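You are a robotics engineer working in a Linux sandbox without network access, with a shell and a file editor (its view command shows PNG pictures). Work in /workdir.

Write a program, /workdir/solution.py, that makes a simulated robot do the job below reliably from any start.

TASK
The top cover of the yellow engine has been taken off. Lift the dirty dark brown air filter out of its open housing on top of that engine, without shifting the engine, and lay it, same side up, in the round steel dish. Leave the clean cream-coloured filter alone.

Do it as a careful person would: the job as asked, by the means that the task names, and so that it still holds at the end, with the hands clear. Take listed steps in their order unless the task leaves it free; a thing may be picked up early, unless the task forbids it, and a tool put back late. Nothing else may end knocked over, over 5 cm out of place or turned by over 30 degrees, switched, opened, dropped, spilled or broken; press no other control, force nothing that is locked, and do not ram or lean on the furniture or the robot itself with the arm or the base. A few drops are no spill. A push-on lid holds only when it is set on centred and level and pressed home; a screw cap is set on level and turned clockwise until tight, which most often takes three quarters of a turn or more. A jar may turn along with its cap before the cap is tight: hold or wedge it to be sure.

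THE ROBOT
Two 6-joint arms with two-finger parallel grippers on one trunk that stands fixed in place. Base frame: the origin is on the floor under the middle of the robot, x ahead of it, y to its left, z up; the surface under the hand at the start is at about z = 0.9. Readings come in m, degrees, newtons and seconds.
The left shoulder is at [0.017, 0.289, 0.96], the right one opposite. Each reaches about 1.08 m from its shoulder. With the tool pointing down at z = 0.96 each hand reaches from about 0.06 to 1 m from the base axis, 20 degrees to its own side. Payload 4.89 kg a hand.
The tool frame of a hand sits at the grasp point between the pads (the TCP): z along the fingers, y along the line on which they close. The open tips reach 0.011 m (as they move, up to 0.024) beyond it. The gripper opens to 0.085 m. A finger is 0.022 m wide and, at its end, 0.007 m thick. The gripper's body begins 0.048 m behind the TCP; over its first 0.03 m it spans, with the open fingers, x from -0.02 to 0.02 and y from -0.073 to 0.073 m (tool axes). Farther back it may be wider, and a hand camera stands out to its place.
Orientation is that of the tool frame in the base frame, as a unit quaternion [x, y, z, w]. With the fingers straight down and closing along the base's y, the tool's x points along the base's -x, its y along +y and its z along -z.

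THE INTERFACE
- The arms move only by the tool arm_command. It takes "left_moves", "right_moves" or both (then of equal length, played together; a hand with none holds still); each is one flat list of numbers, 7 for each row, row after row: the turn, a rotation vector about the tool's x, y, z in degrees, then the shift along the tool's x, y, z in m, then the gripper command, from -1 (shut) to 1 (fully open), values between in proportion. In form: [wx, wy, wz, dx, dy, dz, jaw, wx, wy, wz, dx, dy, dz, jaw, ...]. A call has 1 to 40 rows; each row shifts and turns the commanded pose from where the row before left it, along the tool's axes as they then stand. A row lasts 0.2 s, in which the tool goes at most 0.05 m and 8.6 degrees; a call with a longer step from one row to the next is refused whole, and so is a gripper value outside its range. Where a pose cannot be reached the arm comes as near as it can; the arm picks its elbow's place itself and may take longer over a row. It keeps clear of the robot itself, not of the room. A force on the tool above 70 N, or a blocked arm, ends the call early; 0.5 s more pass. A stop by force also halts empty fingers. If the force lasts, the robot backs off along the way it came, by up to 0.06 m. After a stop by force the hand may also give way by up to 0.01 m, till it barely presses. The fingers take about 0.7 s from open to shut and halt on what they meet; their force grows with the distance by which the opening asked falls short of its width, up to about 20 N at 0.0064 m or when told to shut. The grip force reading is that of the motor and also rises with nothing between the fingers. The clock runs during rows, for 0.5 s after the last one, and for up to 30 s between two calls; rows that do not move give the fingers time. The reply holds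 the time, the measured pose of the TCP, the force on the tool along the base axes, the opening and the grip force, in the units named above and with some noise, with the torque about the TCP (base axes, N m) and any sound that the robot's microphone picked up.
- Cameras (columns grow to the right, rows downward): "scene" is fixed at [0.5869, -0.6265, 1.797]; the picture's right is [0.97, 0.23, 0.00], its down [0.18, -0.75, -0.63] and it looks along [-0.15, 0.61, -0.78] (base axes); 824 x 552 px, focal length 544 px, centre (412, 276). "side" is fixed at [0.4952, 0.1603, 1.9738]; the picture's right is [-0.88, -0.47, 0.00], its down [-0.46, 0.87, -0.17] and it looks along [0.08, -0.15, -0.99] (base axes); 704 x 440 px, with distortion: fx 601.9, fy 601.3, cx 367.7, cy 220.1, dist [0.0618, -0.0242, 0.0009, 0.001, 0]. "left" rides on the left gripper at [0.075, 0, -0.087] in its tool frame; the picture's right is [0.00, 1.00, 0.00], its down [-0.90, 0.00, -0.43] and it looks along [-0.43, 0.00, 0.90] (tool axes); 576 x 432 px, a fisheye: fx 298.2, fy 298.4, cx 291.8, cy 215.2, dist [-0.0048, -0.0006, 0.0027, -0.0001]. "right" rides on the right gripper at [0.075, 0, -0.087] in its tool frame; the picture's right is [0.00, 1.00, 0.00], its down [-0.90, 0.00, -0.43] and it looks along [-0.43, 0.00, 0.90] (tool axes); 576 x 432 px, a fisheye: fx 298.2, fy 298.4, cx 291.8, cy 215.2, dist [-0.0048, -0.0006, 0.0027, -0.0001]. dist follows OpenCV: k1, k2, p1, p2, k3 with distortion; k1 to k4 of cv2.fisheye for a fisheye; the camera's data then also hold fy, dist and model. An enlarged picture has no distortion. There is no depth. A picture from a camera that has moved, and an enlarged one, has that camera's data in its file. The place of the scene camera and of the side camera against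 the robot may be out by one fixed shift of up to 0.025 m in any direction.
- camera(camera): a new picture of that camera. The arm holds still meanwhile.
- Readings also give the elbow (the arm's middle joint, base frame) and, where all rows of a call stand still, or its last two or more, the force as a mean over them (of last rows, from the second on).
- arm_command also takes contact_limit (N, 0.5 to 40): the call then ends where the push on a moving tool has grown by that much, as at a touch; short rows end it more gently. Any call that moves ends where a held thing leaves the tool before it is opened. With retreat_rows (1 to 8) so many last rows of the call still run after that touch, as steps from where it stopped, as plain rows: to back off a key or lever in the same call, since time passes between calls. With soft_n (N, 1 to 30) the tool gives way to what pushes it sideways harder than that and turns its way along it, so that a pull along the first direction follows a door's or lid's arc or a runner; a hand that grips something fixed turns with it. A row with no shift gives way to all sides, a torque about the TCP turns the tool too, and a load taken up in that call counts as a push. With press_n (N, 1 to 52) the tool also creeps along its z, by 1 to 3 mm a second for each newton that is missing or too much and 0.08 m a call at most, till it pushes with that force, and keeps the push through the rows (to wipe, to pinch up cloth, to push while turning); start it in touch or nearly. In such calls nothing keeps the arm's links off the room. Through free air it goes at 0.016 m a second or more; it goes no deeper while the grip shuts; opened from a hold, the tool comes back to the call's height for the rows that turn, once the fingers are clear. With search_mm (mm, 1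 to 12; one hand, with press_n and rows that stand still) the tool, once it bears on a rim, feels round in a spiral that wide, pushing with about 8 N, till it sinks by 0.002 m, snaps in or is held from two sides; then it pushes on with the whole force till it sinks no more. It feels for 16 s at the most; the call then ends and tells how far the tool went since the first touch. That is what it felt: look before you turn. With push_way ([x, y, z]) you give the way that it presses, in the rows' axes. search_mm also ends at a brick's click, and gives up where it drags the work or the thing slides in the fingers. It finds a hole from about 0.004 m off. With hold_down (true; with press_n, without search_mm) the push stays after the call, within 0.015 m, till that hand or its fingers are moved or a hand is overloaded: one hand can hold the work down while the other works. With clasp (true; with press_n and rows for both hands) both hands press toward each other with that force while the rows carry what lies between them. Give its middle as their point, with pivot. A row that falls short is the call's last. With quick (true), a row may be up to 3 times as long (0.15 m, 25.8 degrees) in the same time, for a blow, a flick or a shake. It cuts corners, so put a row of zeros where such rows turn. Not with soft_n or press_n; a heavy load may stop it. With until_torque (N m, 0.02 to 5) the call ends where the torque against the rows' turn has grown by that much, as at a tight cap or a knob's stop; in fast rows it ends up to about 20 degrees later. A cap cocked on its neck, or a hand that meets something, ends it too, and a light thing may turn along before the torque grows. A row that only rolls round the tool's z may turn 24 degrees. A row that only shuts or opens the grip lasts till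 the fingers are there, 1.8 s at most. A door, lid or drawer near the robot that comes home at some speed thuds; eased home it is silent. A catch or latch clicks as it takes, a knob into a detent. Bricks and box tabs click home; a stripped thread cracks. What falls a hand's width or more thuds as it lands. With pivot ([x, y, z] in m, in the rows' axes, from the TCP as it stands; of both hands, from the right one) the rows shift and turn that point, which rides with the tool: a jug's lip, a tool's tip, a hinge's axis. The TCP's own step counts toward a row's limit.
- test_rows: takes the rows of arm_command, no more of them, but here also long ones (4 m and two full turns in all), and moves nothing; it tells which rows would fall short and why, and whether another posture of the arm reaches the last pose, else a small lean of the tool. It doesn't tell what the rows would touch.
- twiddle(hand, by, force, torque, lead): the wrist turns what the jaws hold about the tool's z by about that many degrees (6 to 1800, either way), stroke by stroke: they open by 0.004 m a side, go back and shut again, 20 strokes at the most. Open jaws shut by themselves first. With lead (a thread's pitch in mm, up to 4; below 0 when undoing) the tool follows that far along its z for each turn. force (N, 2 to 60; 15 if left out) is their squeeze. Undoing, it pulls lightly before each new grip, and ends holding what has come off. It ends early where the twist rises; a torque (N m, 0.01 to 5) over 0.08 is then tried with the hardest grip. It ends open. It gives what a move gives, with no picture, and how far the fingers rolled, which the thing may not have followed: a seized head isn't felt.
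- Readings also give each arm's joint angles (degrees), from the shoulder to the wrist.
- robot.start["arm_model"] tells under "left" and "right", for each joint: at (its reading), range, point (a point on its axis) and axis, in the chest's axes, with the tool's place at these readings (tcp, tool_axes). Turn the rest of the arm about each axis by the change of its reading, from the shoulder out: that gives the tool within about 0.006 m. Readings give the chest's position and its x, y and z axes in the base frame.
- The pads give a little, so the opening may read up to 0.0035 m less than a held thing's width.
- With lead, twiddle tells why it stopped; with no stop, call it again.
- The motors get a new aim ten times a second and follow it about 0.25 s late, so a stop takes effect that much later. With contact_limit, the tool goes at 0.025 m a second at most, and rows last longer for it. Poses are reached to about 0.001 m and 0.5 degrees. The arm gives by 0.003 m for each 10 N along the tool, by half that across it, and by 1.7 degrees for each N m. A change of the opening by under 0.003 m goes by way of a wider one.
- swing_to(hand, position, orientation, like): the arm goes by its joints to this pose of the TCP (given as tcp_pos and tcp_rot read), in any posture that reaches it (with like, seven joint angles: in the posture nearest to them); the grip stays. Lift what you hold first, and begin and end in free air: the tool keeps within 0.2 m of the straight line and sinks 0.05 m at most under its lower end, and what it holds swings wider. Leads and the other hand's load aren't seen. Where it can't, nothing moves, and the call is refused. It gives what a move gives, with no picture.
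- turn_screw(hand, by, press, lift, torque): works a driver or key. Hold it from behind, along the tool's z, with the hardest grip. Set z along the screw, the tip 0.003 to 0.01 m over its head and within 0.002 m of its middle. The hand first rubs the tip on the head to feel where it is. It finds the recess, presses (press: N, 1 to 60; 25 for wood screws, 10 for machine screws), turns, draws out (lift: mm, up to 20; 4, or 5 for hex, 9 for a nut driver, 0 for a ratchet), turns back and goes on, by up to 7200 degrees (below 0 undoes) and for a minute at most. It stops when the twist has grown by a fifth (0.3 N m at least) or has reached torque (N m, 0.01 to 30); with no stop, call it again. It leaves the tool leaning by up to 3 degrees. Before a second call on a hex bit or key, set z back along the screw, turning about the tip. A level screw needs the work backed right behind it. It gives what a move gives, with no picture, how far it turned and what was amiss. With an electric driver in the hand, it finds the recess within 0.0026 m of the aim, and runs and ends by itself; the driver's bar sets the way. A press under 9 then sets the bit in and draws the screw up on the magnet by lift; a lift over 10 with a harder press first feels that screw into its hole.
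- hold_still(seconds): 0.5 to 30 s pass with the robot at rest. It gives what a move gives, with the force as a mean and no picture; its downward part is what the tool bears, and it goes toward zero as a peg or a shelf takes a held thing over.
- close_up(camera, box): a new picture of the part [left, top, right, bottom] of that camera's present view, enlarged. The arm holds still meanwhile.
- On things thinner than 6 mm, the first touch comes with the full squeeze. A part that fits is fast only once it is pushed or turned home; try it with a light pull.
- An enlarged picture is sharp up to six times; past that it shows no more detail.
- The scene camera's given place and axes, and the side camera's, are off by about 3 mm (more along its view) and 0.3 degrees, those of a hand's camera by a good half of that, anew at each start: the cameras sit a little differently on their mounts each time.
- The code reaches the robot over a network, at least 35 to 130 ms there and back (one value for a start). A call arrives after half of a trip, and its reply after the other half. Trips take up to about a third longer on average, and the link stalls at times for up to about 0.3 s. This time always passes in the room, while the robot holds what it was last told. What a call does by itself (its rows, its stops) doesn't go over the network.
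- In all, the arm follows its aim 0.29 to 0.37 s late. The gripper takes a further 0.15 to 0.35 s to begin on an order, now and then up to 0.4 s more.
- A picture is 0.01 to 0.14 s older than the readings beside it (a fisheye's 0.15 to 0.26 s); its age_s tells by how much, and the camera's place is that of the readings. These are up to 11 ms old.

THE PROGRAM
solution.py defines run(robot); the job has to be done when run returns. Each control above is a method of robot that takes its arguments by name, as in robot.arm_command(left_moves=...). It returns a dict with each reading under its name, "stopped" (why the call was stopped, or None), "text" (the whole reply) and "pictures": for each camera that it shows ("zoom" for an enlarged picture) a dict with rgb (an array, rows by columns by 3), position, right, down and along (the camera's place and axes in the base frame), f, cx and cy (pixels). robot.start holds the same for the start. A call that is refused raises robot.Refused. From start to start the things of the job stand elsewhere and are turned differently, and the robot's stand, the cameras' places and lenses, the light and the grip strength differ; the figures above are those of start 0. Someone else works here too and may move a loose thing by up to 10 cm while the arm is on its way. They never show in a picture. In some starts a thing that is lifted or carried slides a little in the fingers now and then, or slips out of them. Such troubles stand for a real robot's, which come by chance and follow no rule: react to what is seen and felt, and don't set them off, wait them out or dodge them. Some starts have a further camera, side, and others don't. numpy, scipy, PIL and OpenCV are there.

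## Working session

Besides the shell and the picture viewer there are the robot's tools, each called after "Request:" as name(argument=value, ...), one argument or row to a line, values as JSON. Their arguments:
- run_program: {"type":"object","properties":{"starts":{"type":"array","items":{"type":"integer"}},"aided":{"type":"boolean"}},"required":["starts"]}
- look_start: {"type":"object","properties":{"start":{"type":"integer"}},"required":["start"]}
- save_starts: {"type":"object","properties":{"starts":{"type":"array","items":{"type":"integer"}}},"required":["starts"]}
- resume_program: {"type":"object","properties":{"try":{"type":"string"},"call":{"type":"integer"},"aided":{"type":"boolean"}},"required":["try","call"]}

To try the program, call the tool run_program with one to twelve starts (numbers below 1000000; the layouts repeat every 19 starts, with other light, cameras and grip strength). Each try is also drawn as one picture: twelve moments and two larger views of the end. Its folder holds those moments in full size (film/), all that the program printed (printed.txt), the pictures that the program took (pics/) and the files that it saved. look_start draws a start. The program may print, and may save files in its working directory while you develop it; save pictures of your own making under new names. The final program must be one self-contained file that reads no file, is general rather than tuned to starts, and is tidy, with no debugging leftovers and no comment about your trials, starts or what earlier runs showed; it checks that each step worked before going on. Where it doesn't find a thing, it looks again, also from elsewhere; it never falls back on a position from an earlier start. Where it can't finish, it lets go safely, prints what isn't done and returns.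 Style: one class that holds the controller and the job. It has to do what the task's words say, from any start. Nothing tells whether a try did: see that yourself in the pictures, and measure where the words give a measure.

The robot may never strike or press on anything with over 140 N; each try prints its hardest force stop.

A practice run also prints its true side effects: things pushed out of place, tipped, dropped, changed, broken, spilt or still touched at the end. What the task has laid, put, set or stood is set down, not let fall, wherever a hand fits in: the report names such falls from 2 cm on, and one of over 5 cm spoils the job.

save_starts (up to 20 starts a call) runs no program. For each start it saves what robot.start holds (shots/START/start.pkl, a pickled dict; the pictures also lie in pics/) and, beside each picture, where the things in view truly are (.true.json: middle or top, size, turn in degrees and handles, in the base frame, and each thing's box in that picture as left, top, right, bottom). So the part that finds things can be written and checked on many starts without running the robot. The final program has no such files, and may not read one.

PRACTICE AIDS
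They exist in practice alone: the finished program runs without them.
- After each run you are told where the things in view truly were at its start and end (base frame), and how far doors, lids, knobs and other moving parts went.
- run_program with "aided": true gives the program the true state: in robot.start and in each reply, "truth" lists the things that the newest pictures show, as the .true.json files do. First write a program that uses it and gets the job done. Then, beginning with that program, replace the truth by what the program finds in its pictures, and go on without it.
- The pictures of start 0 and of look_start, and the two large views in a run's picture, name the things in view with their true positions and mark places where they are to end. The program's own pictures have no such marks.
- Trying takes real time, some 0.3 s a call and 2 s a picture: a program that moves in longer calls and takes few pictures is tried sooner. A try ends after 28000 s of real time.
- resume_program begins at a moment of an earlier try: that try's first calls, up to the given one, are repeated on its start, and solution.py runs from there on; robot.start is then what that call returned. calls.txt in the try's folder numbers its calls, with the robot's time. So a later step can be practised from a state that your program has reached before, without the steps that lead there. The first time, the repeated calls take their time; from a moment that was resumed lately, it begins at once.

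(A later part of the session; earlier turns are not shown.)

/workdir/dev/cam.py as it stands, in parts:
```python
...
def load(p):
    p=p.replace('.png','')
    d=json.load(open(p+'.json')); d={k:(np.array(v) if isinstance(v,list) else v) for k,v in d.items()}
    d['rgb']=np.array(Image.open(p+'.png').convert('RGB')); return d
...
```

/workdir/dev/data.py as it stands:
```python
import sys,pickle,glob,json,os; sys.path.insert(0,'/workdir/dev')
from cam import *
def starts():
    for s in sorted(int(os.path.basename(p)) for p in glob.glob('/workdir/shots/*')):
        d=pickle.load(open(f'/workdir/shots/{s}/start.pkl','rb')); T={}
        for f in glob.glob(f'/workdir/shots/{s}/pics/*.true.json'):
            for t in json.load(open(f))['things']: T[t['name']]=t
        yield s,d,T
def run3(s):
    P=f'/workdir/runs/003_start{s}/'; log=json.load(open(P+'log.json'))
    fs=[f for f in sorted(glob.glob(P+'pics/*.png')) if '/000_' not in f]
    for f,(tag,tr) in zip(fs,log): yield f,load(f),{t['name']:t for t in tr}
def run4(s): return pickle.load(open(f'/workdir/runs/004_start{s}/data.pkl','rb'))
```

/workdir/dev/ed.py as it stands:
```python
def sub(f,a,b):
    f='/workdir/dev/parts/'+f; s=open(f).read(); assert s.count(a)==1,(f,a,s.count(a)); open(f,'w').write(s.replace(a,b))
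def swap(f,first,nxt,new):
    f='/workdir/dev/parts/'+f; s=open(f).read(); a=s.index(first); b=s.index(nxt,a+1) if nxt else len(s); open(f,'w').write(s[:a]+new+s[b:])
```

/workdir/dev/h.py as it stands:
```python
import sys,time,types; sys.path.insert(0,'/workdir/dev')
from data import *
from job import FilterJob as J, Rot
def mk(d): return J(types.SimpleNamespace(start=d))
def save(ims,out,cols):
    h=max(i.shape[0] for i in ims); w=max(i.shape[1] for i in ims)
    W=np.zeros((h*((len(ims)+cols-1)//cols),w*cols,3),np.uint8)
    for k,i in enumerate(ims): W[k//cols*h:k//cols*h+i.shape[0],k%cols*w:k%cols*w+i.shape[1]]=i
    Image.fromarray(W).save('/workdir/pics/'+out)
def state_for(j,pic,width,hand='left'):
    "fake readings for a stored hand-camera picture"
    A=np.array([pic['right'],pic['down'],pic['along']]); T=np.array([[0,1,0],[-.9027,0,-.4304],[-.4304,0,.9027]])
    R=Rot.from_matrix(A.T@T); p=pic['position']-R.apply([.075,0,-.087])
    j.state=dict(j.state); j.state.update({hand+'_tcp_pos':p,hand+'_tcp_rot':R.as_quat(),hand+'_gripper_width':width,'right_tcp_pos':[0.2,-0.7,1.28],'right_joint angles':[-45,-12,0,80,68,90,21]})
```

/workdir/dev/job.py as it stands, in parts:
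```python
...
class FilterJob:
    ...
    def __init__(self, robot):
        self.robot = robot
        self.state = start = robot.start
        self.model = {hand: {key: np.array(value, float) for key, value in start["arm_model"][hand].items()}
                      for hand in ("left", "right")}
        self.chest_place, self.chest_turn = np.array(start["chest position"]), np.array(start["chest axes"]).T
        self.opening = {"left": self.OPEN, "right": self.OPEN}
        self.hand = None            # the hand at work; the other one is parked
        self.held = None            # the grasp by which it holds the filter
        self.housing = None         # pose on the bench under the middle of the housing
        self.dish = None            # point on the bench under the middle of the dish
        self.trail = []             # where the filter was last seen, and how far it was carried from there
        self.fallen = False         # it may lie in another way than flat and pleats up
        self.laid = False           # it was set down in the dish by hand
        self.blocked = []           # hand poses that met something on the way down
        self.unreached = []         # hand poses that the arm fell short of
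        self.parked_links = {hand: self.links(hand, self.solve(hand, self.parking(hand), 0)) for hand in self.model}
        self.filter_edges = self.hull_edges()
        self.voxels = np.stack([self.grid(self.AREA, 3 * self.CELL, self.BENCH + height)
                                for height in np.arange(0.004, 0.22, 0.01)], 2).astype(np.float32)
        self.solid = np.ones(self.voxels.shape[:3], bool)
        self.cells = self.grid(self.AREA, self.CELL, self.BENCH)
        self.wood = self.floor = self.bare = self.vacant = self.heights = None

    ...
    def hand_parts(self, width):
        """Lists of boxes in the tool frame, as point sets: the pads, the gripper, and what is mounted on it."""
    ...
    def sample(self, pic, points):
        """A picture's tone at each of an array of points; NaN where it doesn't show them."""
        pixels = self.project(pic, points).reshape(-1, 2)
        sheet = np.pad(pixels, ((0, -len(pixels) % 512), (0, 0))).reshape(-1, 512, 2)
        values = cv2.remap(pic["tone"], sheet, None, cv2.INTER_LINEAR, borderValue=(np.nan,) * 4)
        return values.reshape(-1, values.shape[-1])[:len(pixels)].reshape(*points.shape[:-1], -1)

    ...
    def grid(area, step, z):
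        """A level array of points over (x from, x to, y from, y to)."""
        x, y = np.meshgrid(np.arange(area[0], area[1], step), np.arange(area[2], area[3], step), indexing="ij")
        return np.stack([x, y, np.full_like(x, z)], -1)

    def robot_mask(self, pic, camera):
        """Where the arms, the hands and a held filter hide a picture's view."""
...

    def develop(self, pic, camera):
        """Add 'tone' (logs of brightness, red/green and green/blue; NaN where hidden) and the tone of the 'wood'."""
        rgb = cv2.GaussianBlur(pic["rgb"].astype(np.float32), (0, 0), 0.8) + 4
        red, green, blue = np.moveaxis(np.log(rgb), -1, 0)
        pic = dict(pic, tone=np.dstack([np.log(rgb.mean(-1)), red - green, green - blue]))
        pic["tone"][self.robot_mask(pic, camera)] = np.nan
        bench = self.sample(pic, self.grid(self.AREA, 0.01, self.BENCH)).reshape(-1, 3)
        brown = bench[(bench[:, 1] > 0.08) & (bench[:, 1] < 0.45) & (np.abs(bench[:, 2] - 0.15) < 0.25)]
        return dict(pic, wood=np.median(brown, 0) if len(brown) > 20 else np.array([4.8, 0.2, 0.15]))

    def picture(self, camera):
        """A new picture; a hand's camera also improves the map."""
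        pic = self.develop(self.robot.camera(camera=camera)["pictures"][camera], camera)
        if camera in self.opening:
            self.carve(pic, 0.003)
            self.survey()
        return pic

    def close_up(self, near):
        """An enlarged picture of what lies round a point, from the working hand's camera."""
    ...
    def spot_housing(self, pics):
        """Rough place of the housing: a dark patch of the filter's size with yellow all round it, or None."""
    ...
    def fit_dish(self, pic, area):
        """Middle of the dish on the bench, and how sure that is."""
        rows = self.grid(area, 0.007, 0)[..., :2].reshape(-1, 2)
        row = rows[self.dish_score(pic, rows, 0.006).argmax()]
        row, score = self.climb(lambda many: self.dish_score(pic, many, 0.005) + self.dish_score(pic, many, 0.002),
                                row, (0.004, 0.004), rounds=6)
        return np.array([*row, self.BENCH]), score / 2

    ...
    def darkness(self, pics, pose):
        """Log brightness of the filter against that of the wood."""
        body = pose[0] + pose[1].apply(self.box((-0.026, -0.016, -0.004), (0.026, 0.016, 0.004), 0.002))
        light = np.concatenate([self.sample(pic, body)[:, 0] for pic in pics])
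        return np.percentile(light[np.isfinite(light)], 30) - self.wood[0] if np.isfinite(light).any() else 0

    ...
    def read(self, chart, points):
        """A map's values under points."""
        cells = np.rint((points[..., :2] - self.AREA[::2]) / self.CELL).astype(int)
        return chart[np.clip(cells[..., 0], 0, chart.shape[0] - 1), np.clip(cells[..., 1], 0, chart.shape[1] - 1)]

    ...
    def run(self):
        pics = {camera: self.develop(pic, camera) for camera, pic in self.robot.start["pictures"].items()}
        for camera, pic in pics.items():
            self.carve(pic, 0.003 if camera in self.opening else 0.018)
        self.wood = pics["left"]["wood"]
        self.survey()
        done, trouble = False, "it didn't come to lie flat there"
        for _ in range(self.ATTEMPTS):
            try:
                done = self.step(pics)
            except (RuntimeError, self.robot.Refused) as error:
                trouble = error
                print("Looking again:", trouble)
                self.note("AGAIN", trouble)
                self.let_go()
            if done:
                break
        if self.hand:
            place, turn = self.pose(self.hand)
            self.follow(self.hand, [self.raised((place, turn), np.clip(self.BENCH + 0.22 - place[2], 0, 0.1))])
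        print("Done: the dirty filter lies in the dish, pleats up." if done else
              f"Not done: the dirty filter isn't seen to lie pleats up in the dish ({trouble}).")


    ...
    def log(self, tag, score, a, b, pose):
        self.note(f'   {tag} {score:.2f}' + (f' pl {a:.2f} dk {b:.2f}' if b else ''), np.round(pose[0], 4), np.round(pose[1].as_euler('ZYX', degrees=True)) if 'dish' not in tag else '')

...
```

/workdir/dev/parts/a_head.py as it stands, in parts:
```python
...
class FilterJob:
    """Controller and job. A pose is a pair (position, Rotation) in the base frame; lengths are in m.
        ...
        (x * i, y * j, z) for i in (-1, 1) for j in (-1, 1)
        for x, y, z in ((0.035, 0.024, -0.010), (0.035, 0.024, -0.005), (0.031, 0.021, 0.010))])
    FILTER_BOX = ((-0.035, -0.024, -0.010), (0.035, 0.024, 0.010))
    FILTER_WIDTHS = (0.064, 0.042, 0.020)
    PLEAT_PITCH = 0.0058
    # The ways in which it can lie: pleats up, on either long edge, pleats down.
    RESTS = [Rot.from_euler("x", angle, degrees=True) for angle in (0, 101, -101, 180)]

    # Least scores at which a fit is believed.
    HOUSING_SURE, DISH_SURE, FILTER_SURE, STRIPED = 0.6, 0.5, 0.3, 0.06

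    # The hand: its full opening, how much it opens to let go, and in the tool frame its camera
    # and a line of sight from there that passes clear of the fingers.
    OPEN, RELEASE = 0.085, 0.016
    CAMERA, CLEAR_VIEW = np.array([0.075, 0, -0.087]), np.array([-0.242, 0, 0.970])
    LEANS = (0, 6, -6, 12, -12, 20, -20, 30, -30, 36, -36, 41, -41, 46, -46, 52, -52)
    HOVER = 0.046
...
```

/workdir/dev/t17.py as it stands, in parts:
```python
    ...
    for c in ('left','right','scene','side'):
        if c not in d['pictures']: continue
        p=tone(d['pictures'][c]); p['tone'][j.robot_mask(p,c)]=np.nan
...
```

View /workdir/pics/m7.png

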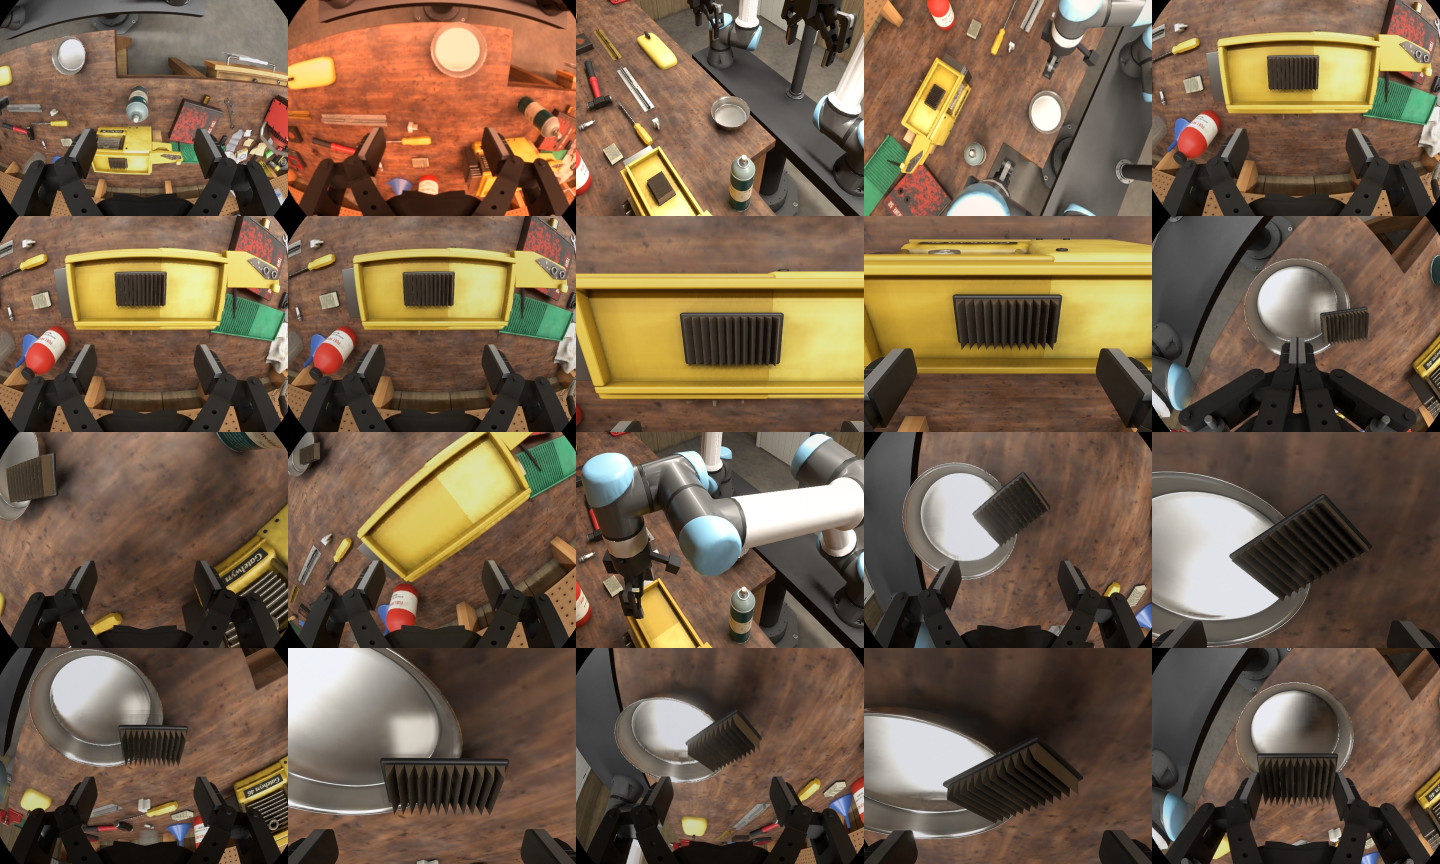

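Request:
save_starts(
  starts=[1020,1021,1022,1023,1024,1025,1026,1027,1028,1029,1030,1031,1032,1033,1034,1035,1036,1037,1038,1039],
)

```text
shots/1020: start.pkl, pics/000_scene.true.json, pics/000_right.true.json, pics/000_left.true.json, pics/000_side.true.json
shots/1021: start.pkl, pics/000_scene.true.json, pics/000_right.true.json, pics/000_left.true.json, pics/000_side.true.json
shots/1022: start.pkl, pics/000_scene.true.json, pics/000_right.true.json, pics/000_left.true.json, pics/000_side.true.json
shots/1023: start.pkl, pics/000_scene.true.json, pics/000_right.true.json, pics/000_left.true.json, pics/000_side.true.json
shots/1024: start.pkl, pics/000_scene.true.json, pics/000_right.true.json, pics/000_left.true.json, pics/000_side.true.json
shots/1025: start.pkl, pics/000_scene.true.json, pics/000_right.true.json, pics/000_left.true.json, pics/000_side.true.json
shots/1026: start.pkl, pics/000_scene.true.json, pics/000_right.true.json, pics/000_left.true.json, pics/000_side.true.json
shots/1027: start.pkl, pics/000_scene.true.json, pics/000_right.true.json, pics/000_left.true.json, pics/000_side.true.json
shots/1028: start.pkl, pics/000_scene.true.json, pics/000_right.true.json, pics/000_left.true.json, pics/000_side.true.json
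shots/1029: start.pkl, pics/000_scene.true.json, pics/000_right.true.json, pics/000_left.true.json, pics/000_side.true.json
shots/1030: start.pkl, pics/000_scene.true.json, pics/000_right.true.json, pics/000_left.true.json, pics/000_side.true.json
shots/1031: start.pkl, pics/000_scene.true.json, pics/000_right.true.json, pics/000_left.true.json, pics/000_side.true.json
shots/1032: start.pkl, pics/000_scene.true.json, pics/000_right.true.json, pics/000_left.true.json, pics/000_side.true.json
shots/1033: start.pkl, pics/000_scene.true.json, pics/000_right.true.json, pics/000_left.true.json, pics/000_side.true.json
shots/1034: start.pkl, pics/000_scene.true.json, pics/000_right.true.json, pics/000_left.true.json, pics/000_side.true.json
shots/1035: start.pkl, pics/000_scene.true.json, pics/000_right.true.json, pics/000_left.true.json, pics/000_side.true.json
shots/1036: start.pkl, pics/000_scene.true.json, pics/000_right.true.json, pics/000_left.true.json, pics/000_side.true.json
shots/1037: start.pkl, pics/000_scene.true.json, pics/000_right.true.json, pics/000_left.true.json, pics/000_side.true.json
shots/1038: start.pkl, pics/000_scene.true.json, pics/000_right.true.json, pics/000_left.true.json, pics/000_side.true.json
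shots/1039: start.pkl, pics/000_scene.true.json, pics/000_right.true.json, pics/000_left.true.json, pics/000_side.true.json
```

Request:
save_starts(
  starts=[1040,1041,1042,1043,1044,1045,1046,1047,1048,1049,1050,1051,1052,1053,1054,1055,1056,1057,1058,1059],
)

```text
shots/1040: start.pkl, pics/000_scene.true.json, pics/000_right.true.json, pics/000_left.true.json, pics/000_side.true.json
shots/1041: start.pkl, pics/000_scene.true.json, pics/000_right.true.json, pics/000_left.true.json, pics/000_side.true.json
shots/1042: start.pkl, pics/000_scene.true.json, pics/000_right.true.json, pics/000_left.true.json, pics/000_side.true.json
shots/1043: start.pkl, pics/000_scene.true.json, pics/000_right.true.json, pics/000_left.true.json, pics/000_side.true.json
shots/1044: start.pkl, pics/000_scene.true.json, pics/000_right.true.json, pics/000_left.true.json, pics/000_side.true.json
shots/1045: start.pkl, pics/000_scene.true.json, pics/000_right.true.json, pics/000_left.true.json, pics/000_side.true.json
shots/1046: start.pkl, pics/000_scene.true.json, pics/000_right.true.json, pics/000_left.true.json, pics/000_side.true.json
shots/1047: start.pkl, pics/000_scene.true.json, pics/000_right.true.json, pics/000_left.true.json, pics/000_side.true.json
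shots/1048: start.pkl, pics/000_scene.true.json, pics/000_right.true.json, pics/000_left.true.json, pics/000_side.true.json
shots/1049: start.pkl, pics/000_scene.true.json, pics/000_right.true.json, pics/000_left.true.json, pics/000_side.true.json
shots/1050: start.pkl, pics/000_scene.true.json, pics/000_right.true.json, pics/000_left.true.json, pics/000_side.true.json
shots/1051: start.pkl, pics/000_scene.true.json, pics/000_right.true.json, pics/000_left.true.json, pics/000_side.true.json
shots/1052: start.pkl, pics/000_scene.true.json, pics/000_right.true.json, pics/000_left.true.json, pics/000_side.true.json
shots/1053: start.pkl, pics/000_scene.true.json, pics/000_right.true.json, pics/000_left.true.json, pics/000_side.true.json
shots/1054: start.pkl, pics/000_scene.true.json, pics/000_right.true.json, pics/000_left.true.json, pics/000_side.true.json
shots/1055: start.pkl, pics/000_scene.true.json, pics/000_right.true.json, pics/000_left.true.json, pics/000_side.true.json
shots/1056: start.pkl, pics/000_scene.true.json, pics/000_right.true.json, pics/000_left.true.json, pics/000_side.true.json
shots/1057: start.pkl, pics/000_scene.true.json, pics/000_right.true.json, pics/000_left.true.json, pics/000_side.true.json
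shots/1058: start.pkl, pics/000_scene.true.json, pics/000_right.true.json, pics/000_left.true.json, pics/000_side.true.json
shots/1059: start.pkl, pics/000_scene.true.json, pics/000_right.true.json, pics/000_left.true.json, pics/000_side.true.json
```

Request:
save_starts(
  starts=[1060,1061,1062,1063,1064,1065,1066,1067,1068,1069,1070,1071,1072,1073,1074,1075,1076,1077,1078,1079],
)

```text
shots/1060: start.pkl, pics/000_scene.true.json, pics/000_right.true.json, pics/000_left.true.json, pics/000_side.true.json
shots/1061: start.pkl, pics/000_scene.true.json, pics/000_right.true.json, pics/000_left.true.json, pics/000_side.true.json
shots/1062: start.pkl, pics/000_scene.true.json, pics/000_right.true.json, pics/000_left.true.json, pics/000_side.true.json
shots/1063: start.pkl, pics/000_scene.true.json, pics/000_right.true.json, pics/000_left.true.json, pics/000_side.true.json
shots/1064: start.pkl, pics/000_scene.true.json, pics/000_right.true.json, pics/000_left.true.json, pics/000_side.true.json
shots/1065: start.pkl, pics/000_scene.true.json, pics/000_right.true.json, pics/000_left.true.json, pics/000_side.true.json
shots/1066: start.pkl, pics/000_scene.true.json, pics/000_right.true.json, pics/000_left.true.json, pics/000_side.true.json
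shots/1067: start.pkl, pics/000_scene.true.json, pics/000_right.true.json, pics/000_left.true.json, pics/000_side.true.json
shots/1068: start.pkl, pics/000_scene.true.json, pics/000_right.true.json, pics/000_left.true.json, pics/000_side.true.json
shots/1069: start.pkl, pics/000_scene.true.json, pics/000_right.true.json, pics/000_left.true.json, pics/000_side.true.json
shots/1070: start.pkl, pics/000_scene.true.json, pics/000_right.true.json, pics/000_left.true.json, pics/000_side.true.json
shots/1071: start.pkl, pics/000_scene.true.json, pics/000_right.true.json, pics/000_left.true.json, pics/000_side.true.json
shots/1072: start.pkl, pics/000_scene.true.json, pics/000_right.true.json, pics/000_left.true.json, pics/000_side.true.json
shots/1073: start.pkl, pics/000_scene.true.json, pics/000_right.true.json, pics/000_left.true.json, pics/000_side.true.json
shots/1074: start.pkl, pics/000_scene.true.json, pics/000_right.true.json, pics/000_left.true.json, pics/000_side.true.json
shots/1075: start.pkl, pics/000_scene.true.json, pics/000_right.true.json, pics/000_left.true.json, pics/000_side.true.json
shots/1076: start.pkl, pics/000_scene.true.json, pics/000_right.true.json, pics/000_left.true.json, pics/000_side.true.json
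shots/1077: start.pkl, pics/000_scene.true.json, pics/000_right.true.json, pics/000_left.true.json, pics/000_side.true.json
shots/1078: start.pkl, pics/000_scene.true.json, pics/000_right.true.json, pics/000_left.true.json, pics/000_side.true.json
shots/1079: start.pkl, pics/000_scene.true.json, pics/000_right.true.json, pics/000_left.true.json, pics/000_side.true.json
```

Request:
save_starts(
  starts=[1080,1081,1082,1083,1084,1085,1086,1087,1088,1089,1090,1091,1092,1093,1094,1095,1096,1097,1098,41],
)

```text
shots/1080: start.pkl, pics/000_scene.true.json, pics/000_right.true.json, pics/000_left.true.json, pics/000_side.true.json
shots/1081: start.pkl, pics/000_scene.true.json, pics/000_right.true.json, pics/000_left.true.json, pics/000_side.true.json
shots/1082: start.pkl, pics/000_scene.true.json, pics/000_right.true.json, pics/000_left.true.json, pics/000_side.true.json
shots/1083: start.pkl, pics/000_scene.true.json, pics/000_right.true.json, pics/000_left.true.json, pics/000_side.true.json
shots/1084: start.pkl, pics/000_scene.true.json, pics/000_right.true.json, pics/000_left.true.json, pics/000_side.true.json
shots/1085: start.pkl, pics/000_scene.true.json, pics/000_right.true.json, pics/000_left.true.json, pics/000_side.true.json
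shots/1086: start.pkl, pics/000_scene.true.json, pics/000_right.true.json, pics/000_left.true.json, pics/000_side.true.json
shots/1087: start.pkl, pics/000_scene.true.json, pics/000_right.true.json, pics/000_left.true.json, pics/000_side.true.json
shots/1088: start.pkl, pics/000_scene.true.json, pics/000_right.true.json, pics/000_left.true.json, pics/000_side.true.json
shots/1089: start.pkl, pics/000_scene.true.json, pics/000_right.true.json, pics/000_left.true.json, pics/000_side.true.json
shots/1090: start.pkl, pics/000_scene.true.json, pics/000_right.true.json, pics/000_left.true.json, pics/000_side.true.json
shots/1091: start.pkl, pics/000_scene.true.json, pics/000_right.true.json, pics/000_left.true.json, pics/000_side.true.json
shots/1092: start.pkl, pics/000_scene.true.json, pics/000_right.true.json, pics/000_left.true.json, pics/000_side.true.json
shots/1093: start.pkl, pics/000_scene.true.json, pics/000_right.true.json, pics/000_left.true.json, pics/000_side.true.json
shots/1094: start.pkl, pics/000_scene.true.json, pics/000_right.true.json, pics/000_left.true.json, pics/000_side.true.json
shots/1095: start.pkl, pics/000_scene.true.json, pics/000_right.true.json, pics/000_left.true.json, pics/000_side.true.json
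shots/1096: start.pkl, pics/000_scene.true.json, pics/000_right.true.json, pics/000_left.true.json, pics/000_side.true.json
shots/1097: start.pkl, pics/000_scene.true.json, pics/000_right.true.json, pics/000_left.true.json, pics/000_side.true.json
shots/1098: start.pkl, pics/000_scene.true.json, pics/000_right.true.json, pics/000_left.true.json, pics/000_side.true.json
shots/41: start.pkl, pics/000_scene.true.json, pics/000_right.true.json, pics/000_left.true.json, pics/000_side.true.json
```

```bash
cd /workdir/dev; cat > t19.py <<'E'
from h import *
import cv2
def tone(p):
    rgb = cv2.GaussianBlur(p["rgb"].astype(np.float32), (0, 0), 0.8) + 4
    r,g,b=np.moveaxis(np.log(rgb),-1,0)
    return dict(p,tone=np.dstack([np.log(rgb.mean(-1)),r-g,g-b]))
R={c:[] for c in ('left','right','scene','side')}; P={}
for s,d,T in starts():
    j=mk(d)
    for c in R:
        if c not in d['pictures']: print('no',c,s); continue
        p=tone(d['pictures'][c]); raw=p['tone'].copy(); p['tone'][j.robot_mask(p,c)]=np.nan
        b=j.sample(p,j.grid((0.33,0.95,-0.5,0.5),0.01,0.9)).reshape(-1,3); b=b[np.isfinite(b[:,0])]
        g=p['rgb'].astype(np.float32).mean(-1)
        hi=np.abs(cv2.GaussianBlur(g,(0,0),0.7)-cv2.GaussianBlur(g,(0,0),1.5)); lo=np.abs(cv2.GaussianBlur(g,(0,0),3)-cv2.GaussianBlur(g,(0,0),6))
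        sharp=np.percentile(hi,98)/np.percentile(lo,98); noise=np.median(np.abs(g-cv2.medianBlur(g,3)))+np.percentile(np.abs(g-cv2.GaussianBlur(g,(0,0),1)),40)
        R[c].append([s,*np.median(b,0),np.log(sharp),np.log(noise),np.log(np.percentile(g,20)+4),(g>250).mean()]); P[c,s]=p['rgb']
ims=[]
for c in R:
    A=np.array(R[c]); m=np.median(A[:,1:],0); sd=1.48*np.median(np.abs(A[:,1:]-m),0)+[0,0,0,0,0,0,.02]; print(c,m.round(2),sd.round(2))
    z=(A[:,1:]-m)/sd
    for i in np.argsort(-np.abs(z).max(1))[:7]:
        print('   ',int(A[i,0]),A[i,1:].round(2),z[i].round(0))
        im=cv2.resize(P[c,int(A[i,0])],(240,180),interpolation=cv2.INTER_AREA); cv2.putText(im,f'{int(A[i,0])} {c}',(5,15),0,.5,(0,255,0),1); ims.append(im)
save(ims,'m8.png',7)
E
python3 t19.py
```

```text
left [ 4.88  0.24  0.19 -0.47  0.03  4.11  0.  ] [0.1  0.03 0.04 0.13 0.08 0.11 0.03]
    1073 [ 4.94  0.25  0.18 -0.29  0.42  4.22  0.01] [ 1.  0. -0.  1.  5.  1.  0.]
    1029 [ 4.94  0.25  0.22 -0.31  0.42  4.22  0.01] [1. 1. 1. 1. 5. 1. 0.]
    1000 [ 4.93  0.21  0.2  -0.33  0.41  4.2   0.01] [ 1. -1.  0.  1.  5.  1.  0.]
    1018 [ 5.05  0.23  0.15 -0.28  0.41  4.33  0.01] [ 2. -0. -1.  1.  5.  2.  0.]
    1046 [ 4.76  0.2   0.18 -0.29  0.4   4.12  0.  ] [-1. -1. -0.  1.  5.  0. -0.]
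    1093 [ 4.9   0.23  0.16 -0.29  0.4   4.12  0.01] [ 0. -0. -1.  1.  5.  0.  0.]
    1036 [ 4.96  0.26  0.23 -0.31  0.4   4.23  0.01] [1. 1. 1. 1. 5. 1. 0.]
right [ 4.9   0.25  0.18 -0.47  0.04  4.22  0.  ] [0.11 0.04 0.04 0.14 0.09 0.11 0.02]
    41 [ 4.82  0.67  0.48 -0.74 -0.07  4.14  0.  ] [-1. 12.  8. -2. -1. -1. -0.]
    1069 [ 5.15  0.23  0.18 -0.27  0.47  4.47  0.04] [ 2. -1. -0.  1.  5.  2.  1.]
    1045 [ 5.01  0.25  0.16 -0.29  0.45  4.37  0.01] [ 1.  0. -1.  1.  5.  1.  0.]
    1083 [ 5.02  0.29  0.25 -0.26  0.44  4.4   0.01] [1. 1. 2. 1. 5. 2. 0.]
    1073 [ 4.85  0.08  0.04 -0.74 -0.1   4.3   0.  ] [-1. -5. -3. -2. -2.  1. -0.]
    1067 [ 4.9   0.26  0.19 -0.31  0.43  4.25  0.02] [-0.  0.  0.  1.  5.  0.  1.]
    1052 [ 5.08  0.25  0.18 -0.31  0.42  4.22  0.01] [ 2.  0. -0.  1.  4.  0.  0.]
scene [ 4.87  0.21  0.16 -0.31  0.33  4.39  0.02] [0.1  0.04 0.05 0.15 0.13 0.12 0.04]
    1041 [ 4.47  0.3   0.25 -0.25  0.01  4.05  0.03] [-4.  3.  2.  0. -2. -3.  0.]
    1010 [ 4.49  0.08  0.07 -0.17 -0.04  4.12  0.  ] [-4. -4. -2.  1. -3. -2. -1.]
    1021 [ 4.51  0.21  0.14 -0.27 -0.06  4.3   0.11] [-4.  0. -0.  0. -3. -1.  2.]
    1080 [ 4.53  0.24  0.21 -0.27  0.03  4.32  0.  ] [-4.  1.  1.  0. -2. -1. -1.]
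    1086 [ 4.54  0.26  0.22 -0.25  0.32  4.07  0.  ] [-3.  2.  1.  0. -0. -3. -1.]
    1024 [ 4.56  0.22  0.18 -0.05  0.32  3.96  0.  ] [-3.  0.  0.  2. -0. -3. -1.]
    1091 [ 4.99  0.16  0.14 -0.04  0.76  4.59  0.05] [ 1. -1. -0.  2.  3.  2.  1.]
side [ 4.79  0.22  0.17 -0.34  0.12  4.52  0.02] [0.13 0.04 0.04 0.11 0.23 0.11 0.05]
    6 [ 4.86  0.07  0.08 -0.31  0.32  4.6   0.  ] [ 1. -4. -2.  0.  1.  1. -0.]
    1027 [ 4.47  0.1   0.06 -0.35  0.08  4.3   0.  ] [-2. -4. -2. -0. -0. -2. -0.]
    1093 [ 4.92  0.11  0.08 -0.4   0.02  4.62  0.04] [ 1. -3. -2. -1. -0.  1.  0.]
    1029 [ 4.53  0.27  0.29 -0.49 -0.03  4.41  0.06] [-2.  1.  3. -1. -1. -1.  1.]
    1048 [ 4.43  0.21  0.17 -0.33 -0.02  4.31  0.02] [-3. -0.  0.  0. -1. -2.  0.]
    1062 [ 4.88  0.13  0.06 -0.26  0.38  4.52  0.02] [ 1. -3. -3.  1.  1. -0. -0.]
    1088 [ 4.46  0.21  0.14 -0.44  0.04  4.27  0.  ] [-2. -0. -1. -1. -0. -2. -0.]
```

View /workdir/pics/m8.png

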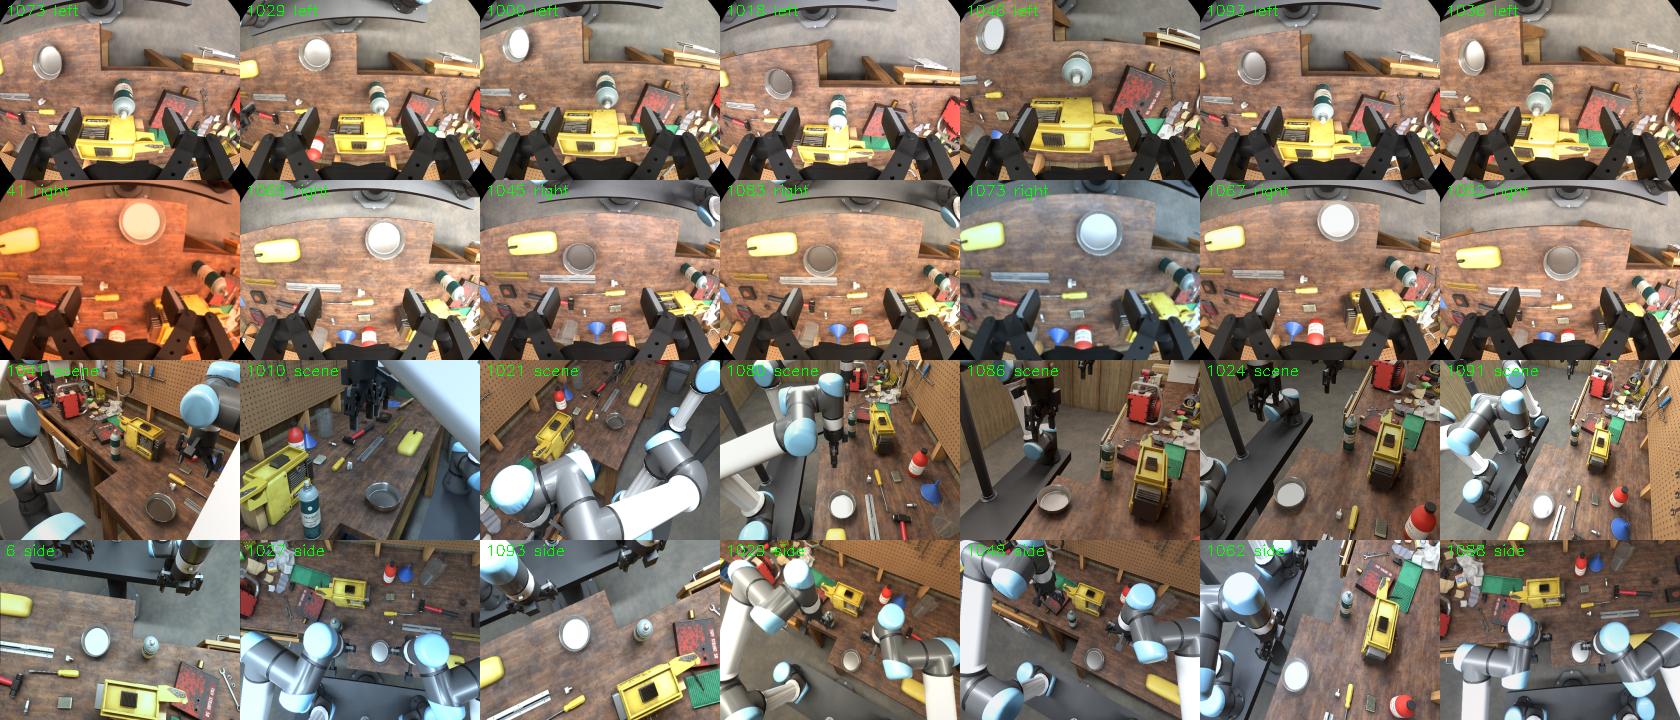

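```bash
cd /workdir/dev; cp job.py job_prev.py; cat ed.py; python3 - <<'E'
from ed import *
swap('d_pic.py','    def develop(','    def picture(','''    def develop(self, pic, camera):
        """Add 'tone' (logs of brightness, red/green and green/blue; NaN where hidden) and the tone of the 'wood'.

        A camera's first picture sets its white balance and exposure, so that the bench has its usual tone.
        """
        rgb = cv2.GaussianBlur(pic["rgb"].astype(np.float32), (0, 0), 0.8) + 4
        red, green, blue = np.moveaxis(np.log(rgb), -1, 0)
        tone = np.dstack([np.log(rgb.mean(-1)), red - green, green - blue])
        tone[self.robot_mask(pic, camera)] = np.nan
        bench = self.sample(dict(pic, tone=tone), self.grid(self.AREA, 0.01, self.BENCH))
        if camera not in self.casts:
            far = bench[20:80, 10:-10].reshape(-1, 3)
            far = far[np.isfinite(far[:, 0])]
            self.casts[camera] = np.median(far, 0) - self.WOOD if len(far) > 200 else 0
        bench = bench - self.casts[camera]
        brown = bench[(np.abs(bench - self.WOOD) < (1.5, 0.16, 0.25)).all(-1)]
        return dict(pic, tone=tone - self.casts[camera], wood=np.median(brown, 0) if len(brown) > 20 else self.WOOD)

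''')
sub('a_head.py','''    # Least scores''','''    # The tone of the bench's wood, as develop gives it.
    WOOD = np.array([4.85, 0.24, 0.19], np.float32)

    # Least scores''')
sub('b_state.py','''        self.wood = self.floor =''','''        self.floor =''')
sub('b_state.py','''        self.parked_links =''','''        self.casts = {}             # how far each camera's tones are off
        self.parked_links =''')
sub('f_filter.py','self.wood[0]','self.WOOD[0]')
sub('j_job.py','''        self.wood = pics["left"]["wood"]\n''','')
E
sh build.sh; cat > t20.py <<'E'
from h import *
import importlib, job_prev
from multiprocessing import Pool
def one(a):
    s,d,T,cast=a; out=[]
    dish=next(t for n,t in T.items() if 'dish' in n); fil=next(t for n,t in T.items() if 'dirty' in n or 'brown' in n)
    key=lambda t: np.array(t.get('middle',t.get('top')))
    if cast is not None:
        for c,p in d['pictures'].items(): p['rgb']=np.clip(p['rgb']*np.array(cast),0,255).astype(np.uint8)
    for K in (job_prev.FilterJob,J):
        j=K(types.SimpleNamespace(start=d)); pics={c:j.develop(p,c) for c,p in d['pictures'].items()}
        r=[]
        for c in ('right','left','scene'):
            m,sc=j.fit_dish(pics[c],j.AREA); r+=[np.linalg.norm((m-key(dish))[:2]),sc]
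        n=j.spot_housing(list(pics.values())); r.append(9 if n is None else np.linalg.norm((n-key(fil))[:2]))
        n=j.spot_housing([p for c,p in pics.items() if c!='side']); r.append(9 if n is None else np.linalg.norm((n-key(fil))[:2]))
        out.append(r)
    return s,out
if __name__=='__main__':
    S=list(starts()); print(S[0][2].keys())
    for cast in (None,(1.3,.88,.66),(.72,1,1.25)):
        with Pool(os.cpu_count()) as p: R=p.map(one,[(s,d,T,cast) for s,d,T in (S if cast is None else S[:40])])
        print('cast',cast)
        for k,name in enumerate(('old','new')):
            A=np.array([o[k] for s,o in R]); ss=np.array([s for s,o in R]); line=name
            for i,c in enumerate(('right','left','scene')):
                ok=A[:,2*i]<0.03; sc=A[:,2*i+1]
                line+=f' | {c} found {(ok&(sc>.5)).sum()} min/med {sc[ok].min() if ok.any() else 0:.2f}/{np.median(sc[ok]) if ok.any() else 0:.2f} false {(~ok&(sc>.5)).sum()} maxfalse {sc[~ok].max() if (~ok).any() else 0:.2f}'
            print(line); print('    housing none/wrong',ss[A[:,6]==9],ss[(A[:,6]>.06)&(A[:,6]<9)],' no side',ss[A[:,7]==9],ss[(A[:,7]>.06)&(A[:,7]<9)])
E
nproc; time python3 t20.py
```

```text
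def sub(f,a,b):
    f='/workdir/dev/parts/'+f; s=open(f).read(); assert s.count(a)==1,(f,a,s.count(a)); open(f,'w').write(s.replace(a,b))
def swap(f,first,nxt,new):
    f='/workdir/dev/parts/'+f; s=open(f).read(); a=s.index(first); b=s.index(nxt,a+1) if nxt else len(s); open(f,'w').write(s[:a]+new+s[b:])
2
dict_keys(['dirty air filter', 'steel parts dish', 'spray button', 'penetrating oil spray', 'small washer', 'steel shim plate', 'yellow two-stroke engine', 'flywheel', 'nylon door glide', 'timber block'])multiprocessing.pool.RemoteTraceback: 
"""
Traceback (most recent call last):
  File "/workdir/dev/t20.py", line 14, in one
    m,sc=j.fit_dish(pics[c],j.AREA); r+=[np.linalg.norm((m-key(dish))[:2]),sc]
                                                         ~^~~~~~~~~~
TypeError: unsupported operand type(s) for -: 'float' and 'NoneType'
"""

The above exception was the direct cause of the following exception:

Traceback (most recent call last):
  File "/workdir/dev/t20.py", line 22, in <module>
    with Pool(os.cpu_count()) as p: R=p.map(one,[(s,d,T,cast) for s,d,T in (S if cast is None else S[:40])])
                                      ~~~~~^^^^^^^^^^^^^^^^^^^^^^^^^^^^^^^^^^^^^^^^^^^^^^^^^^^^^^^^^^^^^^^^^
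TypeError: unsupported operand type(s) for -: 'float' and 'NoneType'

real	0m6.453s
user	0m6.795s
sys	0m3.470s
```

```bash
cd /workdir/dev; python3 -c "
import json
for t in json.load(open('/workdir/shots/1000/pics/000_side.true.json'))['things'][:3]: print(t)"
```

```text
{'name': 'dirty air filter', 'centre': [0.707, 0.19, 1.081], 'size': [0.07, 0.048, 0.02], 'yaw': -90.0, 'tilt': 0, 'foot_top_z': [1.071, 1.091], 'box': [197, 336, 240, 394]}
{'name': 'steel parts dish', 'centre': [0.329, -0.101, 0.921], 'size': [0.15, 0.146, 0.042], 'yaw': 152.0, 'tilt': 0, 'foot_top_z': [0.9, 0.942], 'box': [385, 122, 470, 199]}
{'name': 'spray button', 'centre': [0.501, 0.267, 1.102], 'handles': [[0.501, 0.267, 1.109]], 'moves': 'slides', 'axis': [0.0, 0.0, -1.0], 'now': -0.0, 'shut_open': [0.0, 0.003], 'box': [371, 383, 383, 395]}
```

```bash
cd /workdir/dev; sed -i "s/t.get('middle',t.get('top'))/t['centre']/" t20.py; export OMP_NUM_THREADS=1 OPENBLAS_NUM_THREADS=1; time timeout 570 python3 t20.py
```

```text
dict_keys(['dirty air filter', 'steel parts dish', 'spray button', 'penetrating oil spray', 'small washer', 'steel shim plate', 'yellow two-stroke engine', 'flywheel', 'nylon door glide', 'timber block'])
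real	9m30.030s
user	2m52.570s
sys	0m23.077s
```

```bash
cd /workdir/dev; pgrep -af t20; free -m; cat /sys/fs/cgroup/memory.max 2>/dev/null; python3 - <<'E'
s=open('t20.py').read()
s=s[:s.index("if __name__")]+'''
cast=eval(sys.argv[1]); N=int(sys.argv[2]); R=[]
import itertools
for s,d,T in itertools.islice(starts(),N):
    R.append(one((s,d,T,cast))); J.hand_parts.cache_clear(); job_prev.FilterJob.hand_parts.cache_clear()
print('cast',cast)
for k,name in enumerate(('old','new')):
    A=np.array([o[k] for s,o in R]); ss=np.array([s for s,o in R]); line=name
    for i,c in enumerate(('right','left','scene')):
        ok=A[:,2*i]<0.03; sc=A[:,2*i+1]
        line+=f' | {c} found {(ok&(sc>.5)).sum()} min/med {sc[ok].min() if ok.any() else 0:.2f}/{np.median(sc[ok]) if ok.any() else 0:.2f} false {(~ok&(sc>.5)).sum()} maxfalse {sc[~ok].max() if (~ok).any() else 0:.2f}'
    print(line); print('    housing none/wrong',ss[A[:,6]==9],ss[(A[:,6]>.06)&(A[:,6]<9)],' no side',ss[A[:,7]==9],ss[(A[:,7]>.06)&(A[:,7]<9)])
'''
open('t20.py','w').write(s)
E
export OMP_NUM_THREADS=1 OPENBLAS_NUM_THREADS=1; time timeout 200 python3 t20.py None 6
```

```text
               total        used        free      shared  buff/cache   available
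Mem:            3987         259        3831          13          39        3727
Swap:              0           0           0
cast None
old | right found 6 min/med 0.69/0.85 false 0 maxfalse 0.00 | left found 6 min/med 0.75/0.85 false 0 maxfalse 0.00 | scene found 3 min/med 0.35/0.52 false 0 maxfalse 0.00
    housing none/wrong [] []  no side [] []
new | right found 6 min/med 0.68/0.84 false 0 maxfalse 0.00 | left found 6 min/med 0.76/0.87 false 0 maxfalse 0.00 | scene found 6 min/med 0.52/0.57 false 0 maxfalse 0.00
    housing none/wrong [] []  no side [] []
real	0m24.542s
user	0m22.890s
sys	0m2.294s
```

```bash
cd /workdir/dev; export OMP_NUM_THREADS=1 OPENBLAS_NUM_THREADS=1; (timeout 570 python3 t20.py None 120 > o1.txt 2>&1 &) ; (timeout 280 python3 t20.py "(1.3,.88,.66)" 40; timeout 280 python3 t20.py "(.72,1,1.25)" 40) > o2.txt 2>&1; for i in $(seq 200); do pgrep -f "t20.py None" >/dev/null || break; sleep 1; done; cat o1.txt o2.txt
```

```text
cast None
old | right found 115 min/med 0.64/0.85 false 1 maxfalse 0.55 | left found 98 min/med 0.59/0.82 false 1 maxfalse 0.56 | scene found 74 min/med 0.29/0.55 false 3 maxfalse 0.62
    housing none/wrong [] []  no side [1002 1033 1044 1069 1096] [1022 1037]
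new | right found 120 min/med 0.56/0.87 false 0 maxfalse 0.00 | left found 98 min/med 0.60/0.83 false 0 maxfalse 0.47 | scene found 98 min/med 0.40/0.58 false 3 maxfalse 0.64
    housing none/wrong [] []  no side [1069 1096] []
cast (1.3, 0.88, 0.66)
old | right found 0 min/med 0.00/0.00 false 0 maxfalse 0.26 | left found 0 min/med 0.11/0.12 false 0 maxfalse 0.39 | scene found 0 min/med 0.07/0.14 false 0 maxfalse 0.38
    housing none/wrong [] []  no side [  19 1003] []
new | right found 38 min/med 0.46/0.80 false 0 maxfalse 0.33 | left found 33 min/med 0.45/0.74 false 0 maxfalse 0.48 | scene found 10 min/med 0.33/0.42 false 1 maxfalse 0.58
    housing none/wrong [] []  no side [1002] []
cast (0.72, 1, 1.25)
old | right found 1 min/med 0.78/0.78 false 0 maxfalse 0.46 | left found 0 min/med 0.00/0.00 false 0 maxfalse 0.49 | scene found 0 min/med 0.00/0.00 false 0 maxfalse 0.43
    housing none/wrong [   0    3    4    6   11   14   15   19 1001 1002 1004 1006 1008 1009
 1010 1011 1013] []  no side [   0    1    2    3    4    5    6    7    8    9   11   14   15   16
   17   18   19   41 1000 1001 1002 1004 1005 1006 1008 1009 1010 1011
 1012 1013 1014 1015 1016 1018] []
new | right found 40 min/med 0.55/0.87 false 0 maxfalse 0.00 | left found 34 min/med 0.62/0.82 false 0 maxfalse 0.43 | scene found 25 min/med 0.37/0.54 false 1 maxfalse 0.65
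    housing none/wrong [] []  no side [] []
```

```bash
cd /workdir/dev; sed -i "s/^ims=\[\]$/pickle.dump(R,open('camstats.pkl','wb')); ims=[]/" t19.py; sed -i 's/^    j=mk(d)$/    j=mk(d); J.hand_parts.cache_clear()/' t19.py; python3 t19.py >/dev/null; python3 - <<'E'
import pickle,numpy as np
R=pickle.load(open('camstats.pkl','rb')); A=np.array(R['left'])
for k,n in ((1,'light'),(2,'rg'),(3,'gb'),(4,'sharp'),(5,'noise')):
    o=np.argsort(A[:,k]); print(n,[(int(A[i,0]),round(float(A[i,k]),2)) for i in list(o[:4])+list(o[-3:])])
E
cp job.py ../solution.py
```

```text
light [(1, 4.62), (12, 4.64), (1026, 4.66), (1091, 4.66), (1018, 5.05), (1022, 5.07), (1011, 5.1)]
rg [(1087, 0.15), (1043, 0.17), (1088, 0.17), (1022, 0.17), (19, 0.32), (1080, 0.32), (1058, 0.33)]
gb [(0, 0.11), (1062, 0.11), (1085, 0.12), (1039, 0.12), (19, 0.27), (1059, 0.27), (16, 0.27)]
sharp [(1004, -0.86), (1079, -0.83), (1005, -0.8), (1031, -0.79), (1, -0.24), (4, -0.22), (3, -0.22)]
noise [(1004, -0.14), (1062, -0.1), (12, -0.09), (1078, -0.09), (1000, 0.41), (1029, 0.42), (1073, 0.42)]
```

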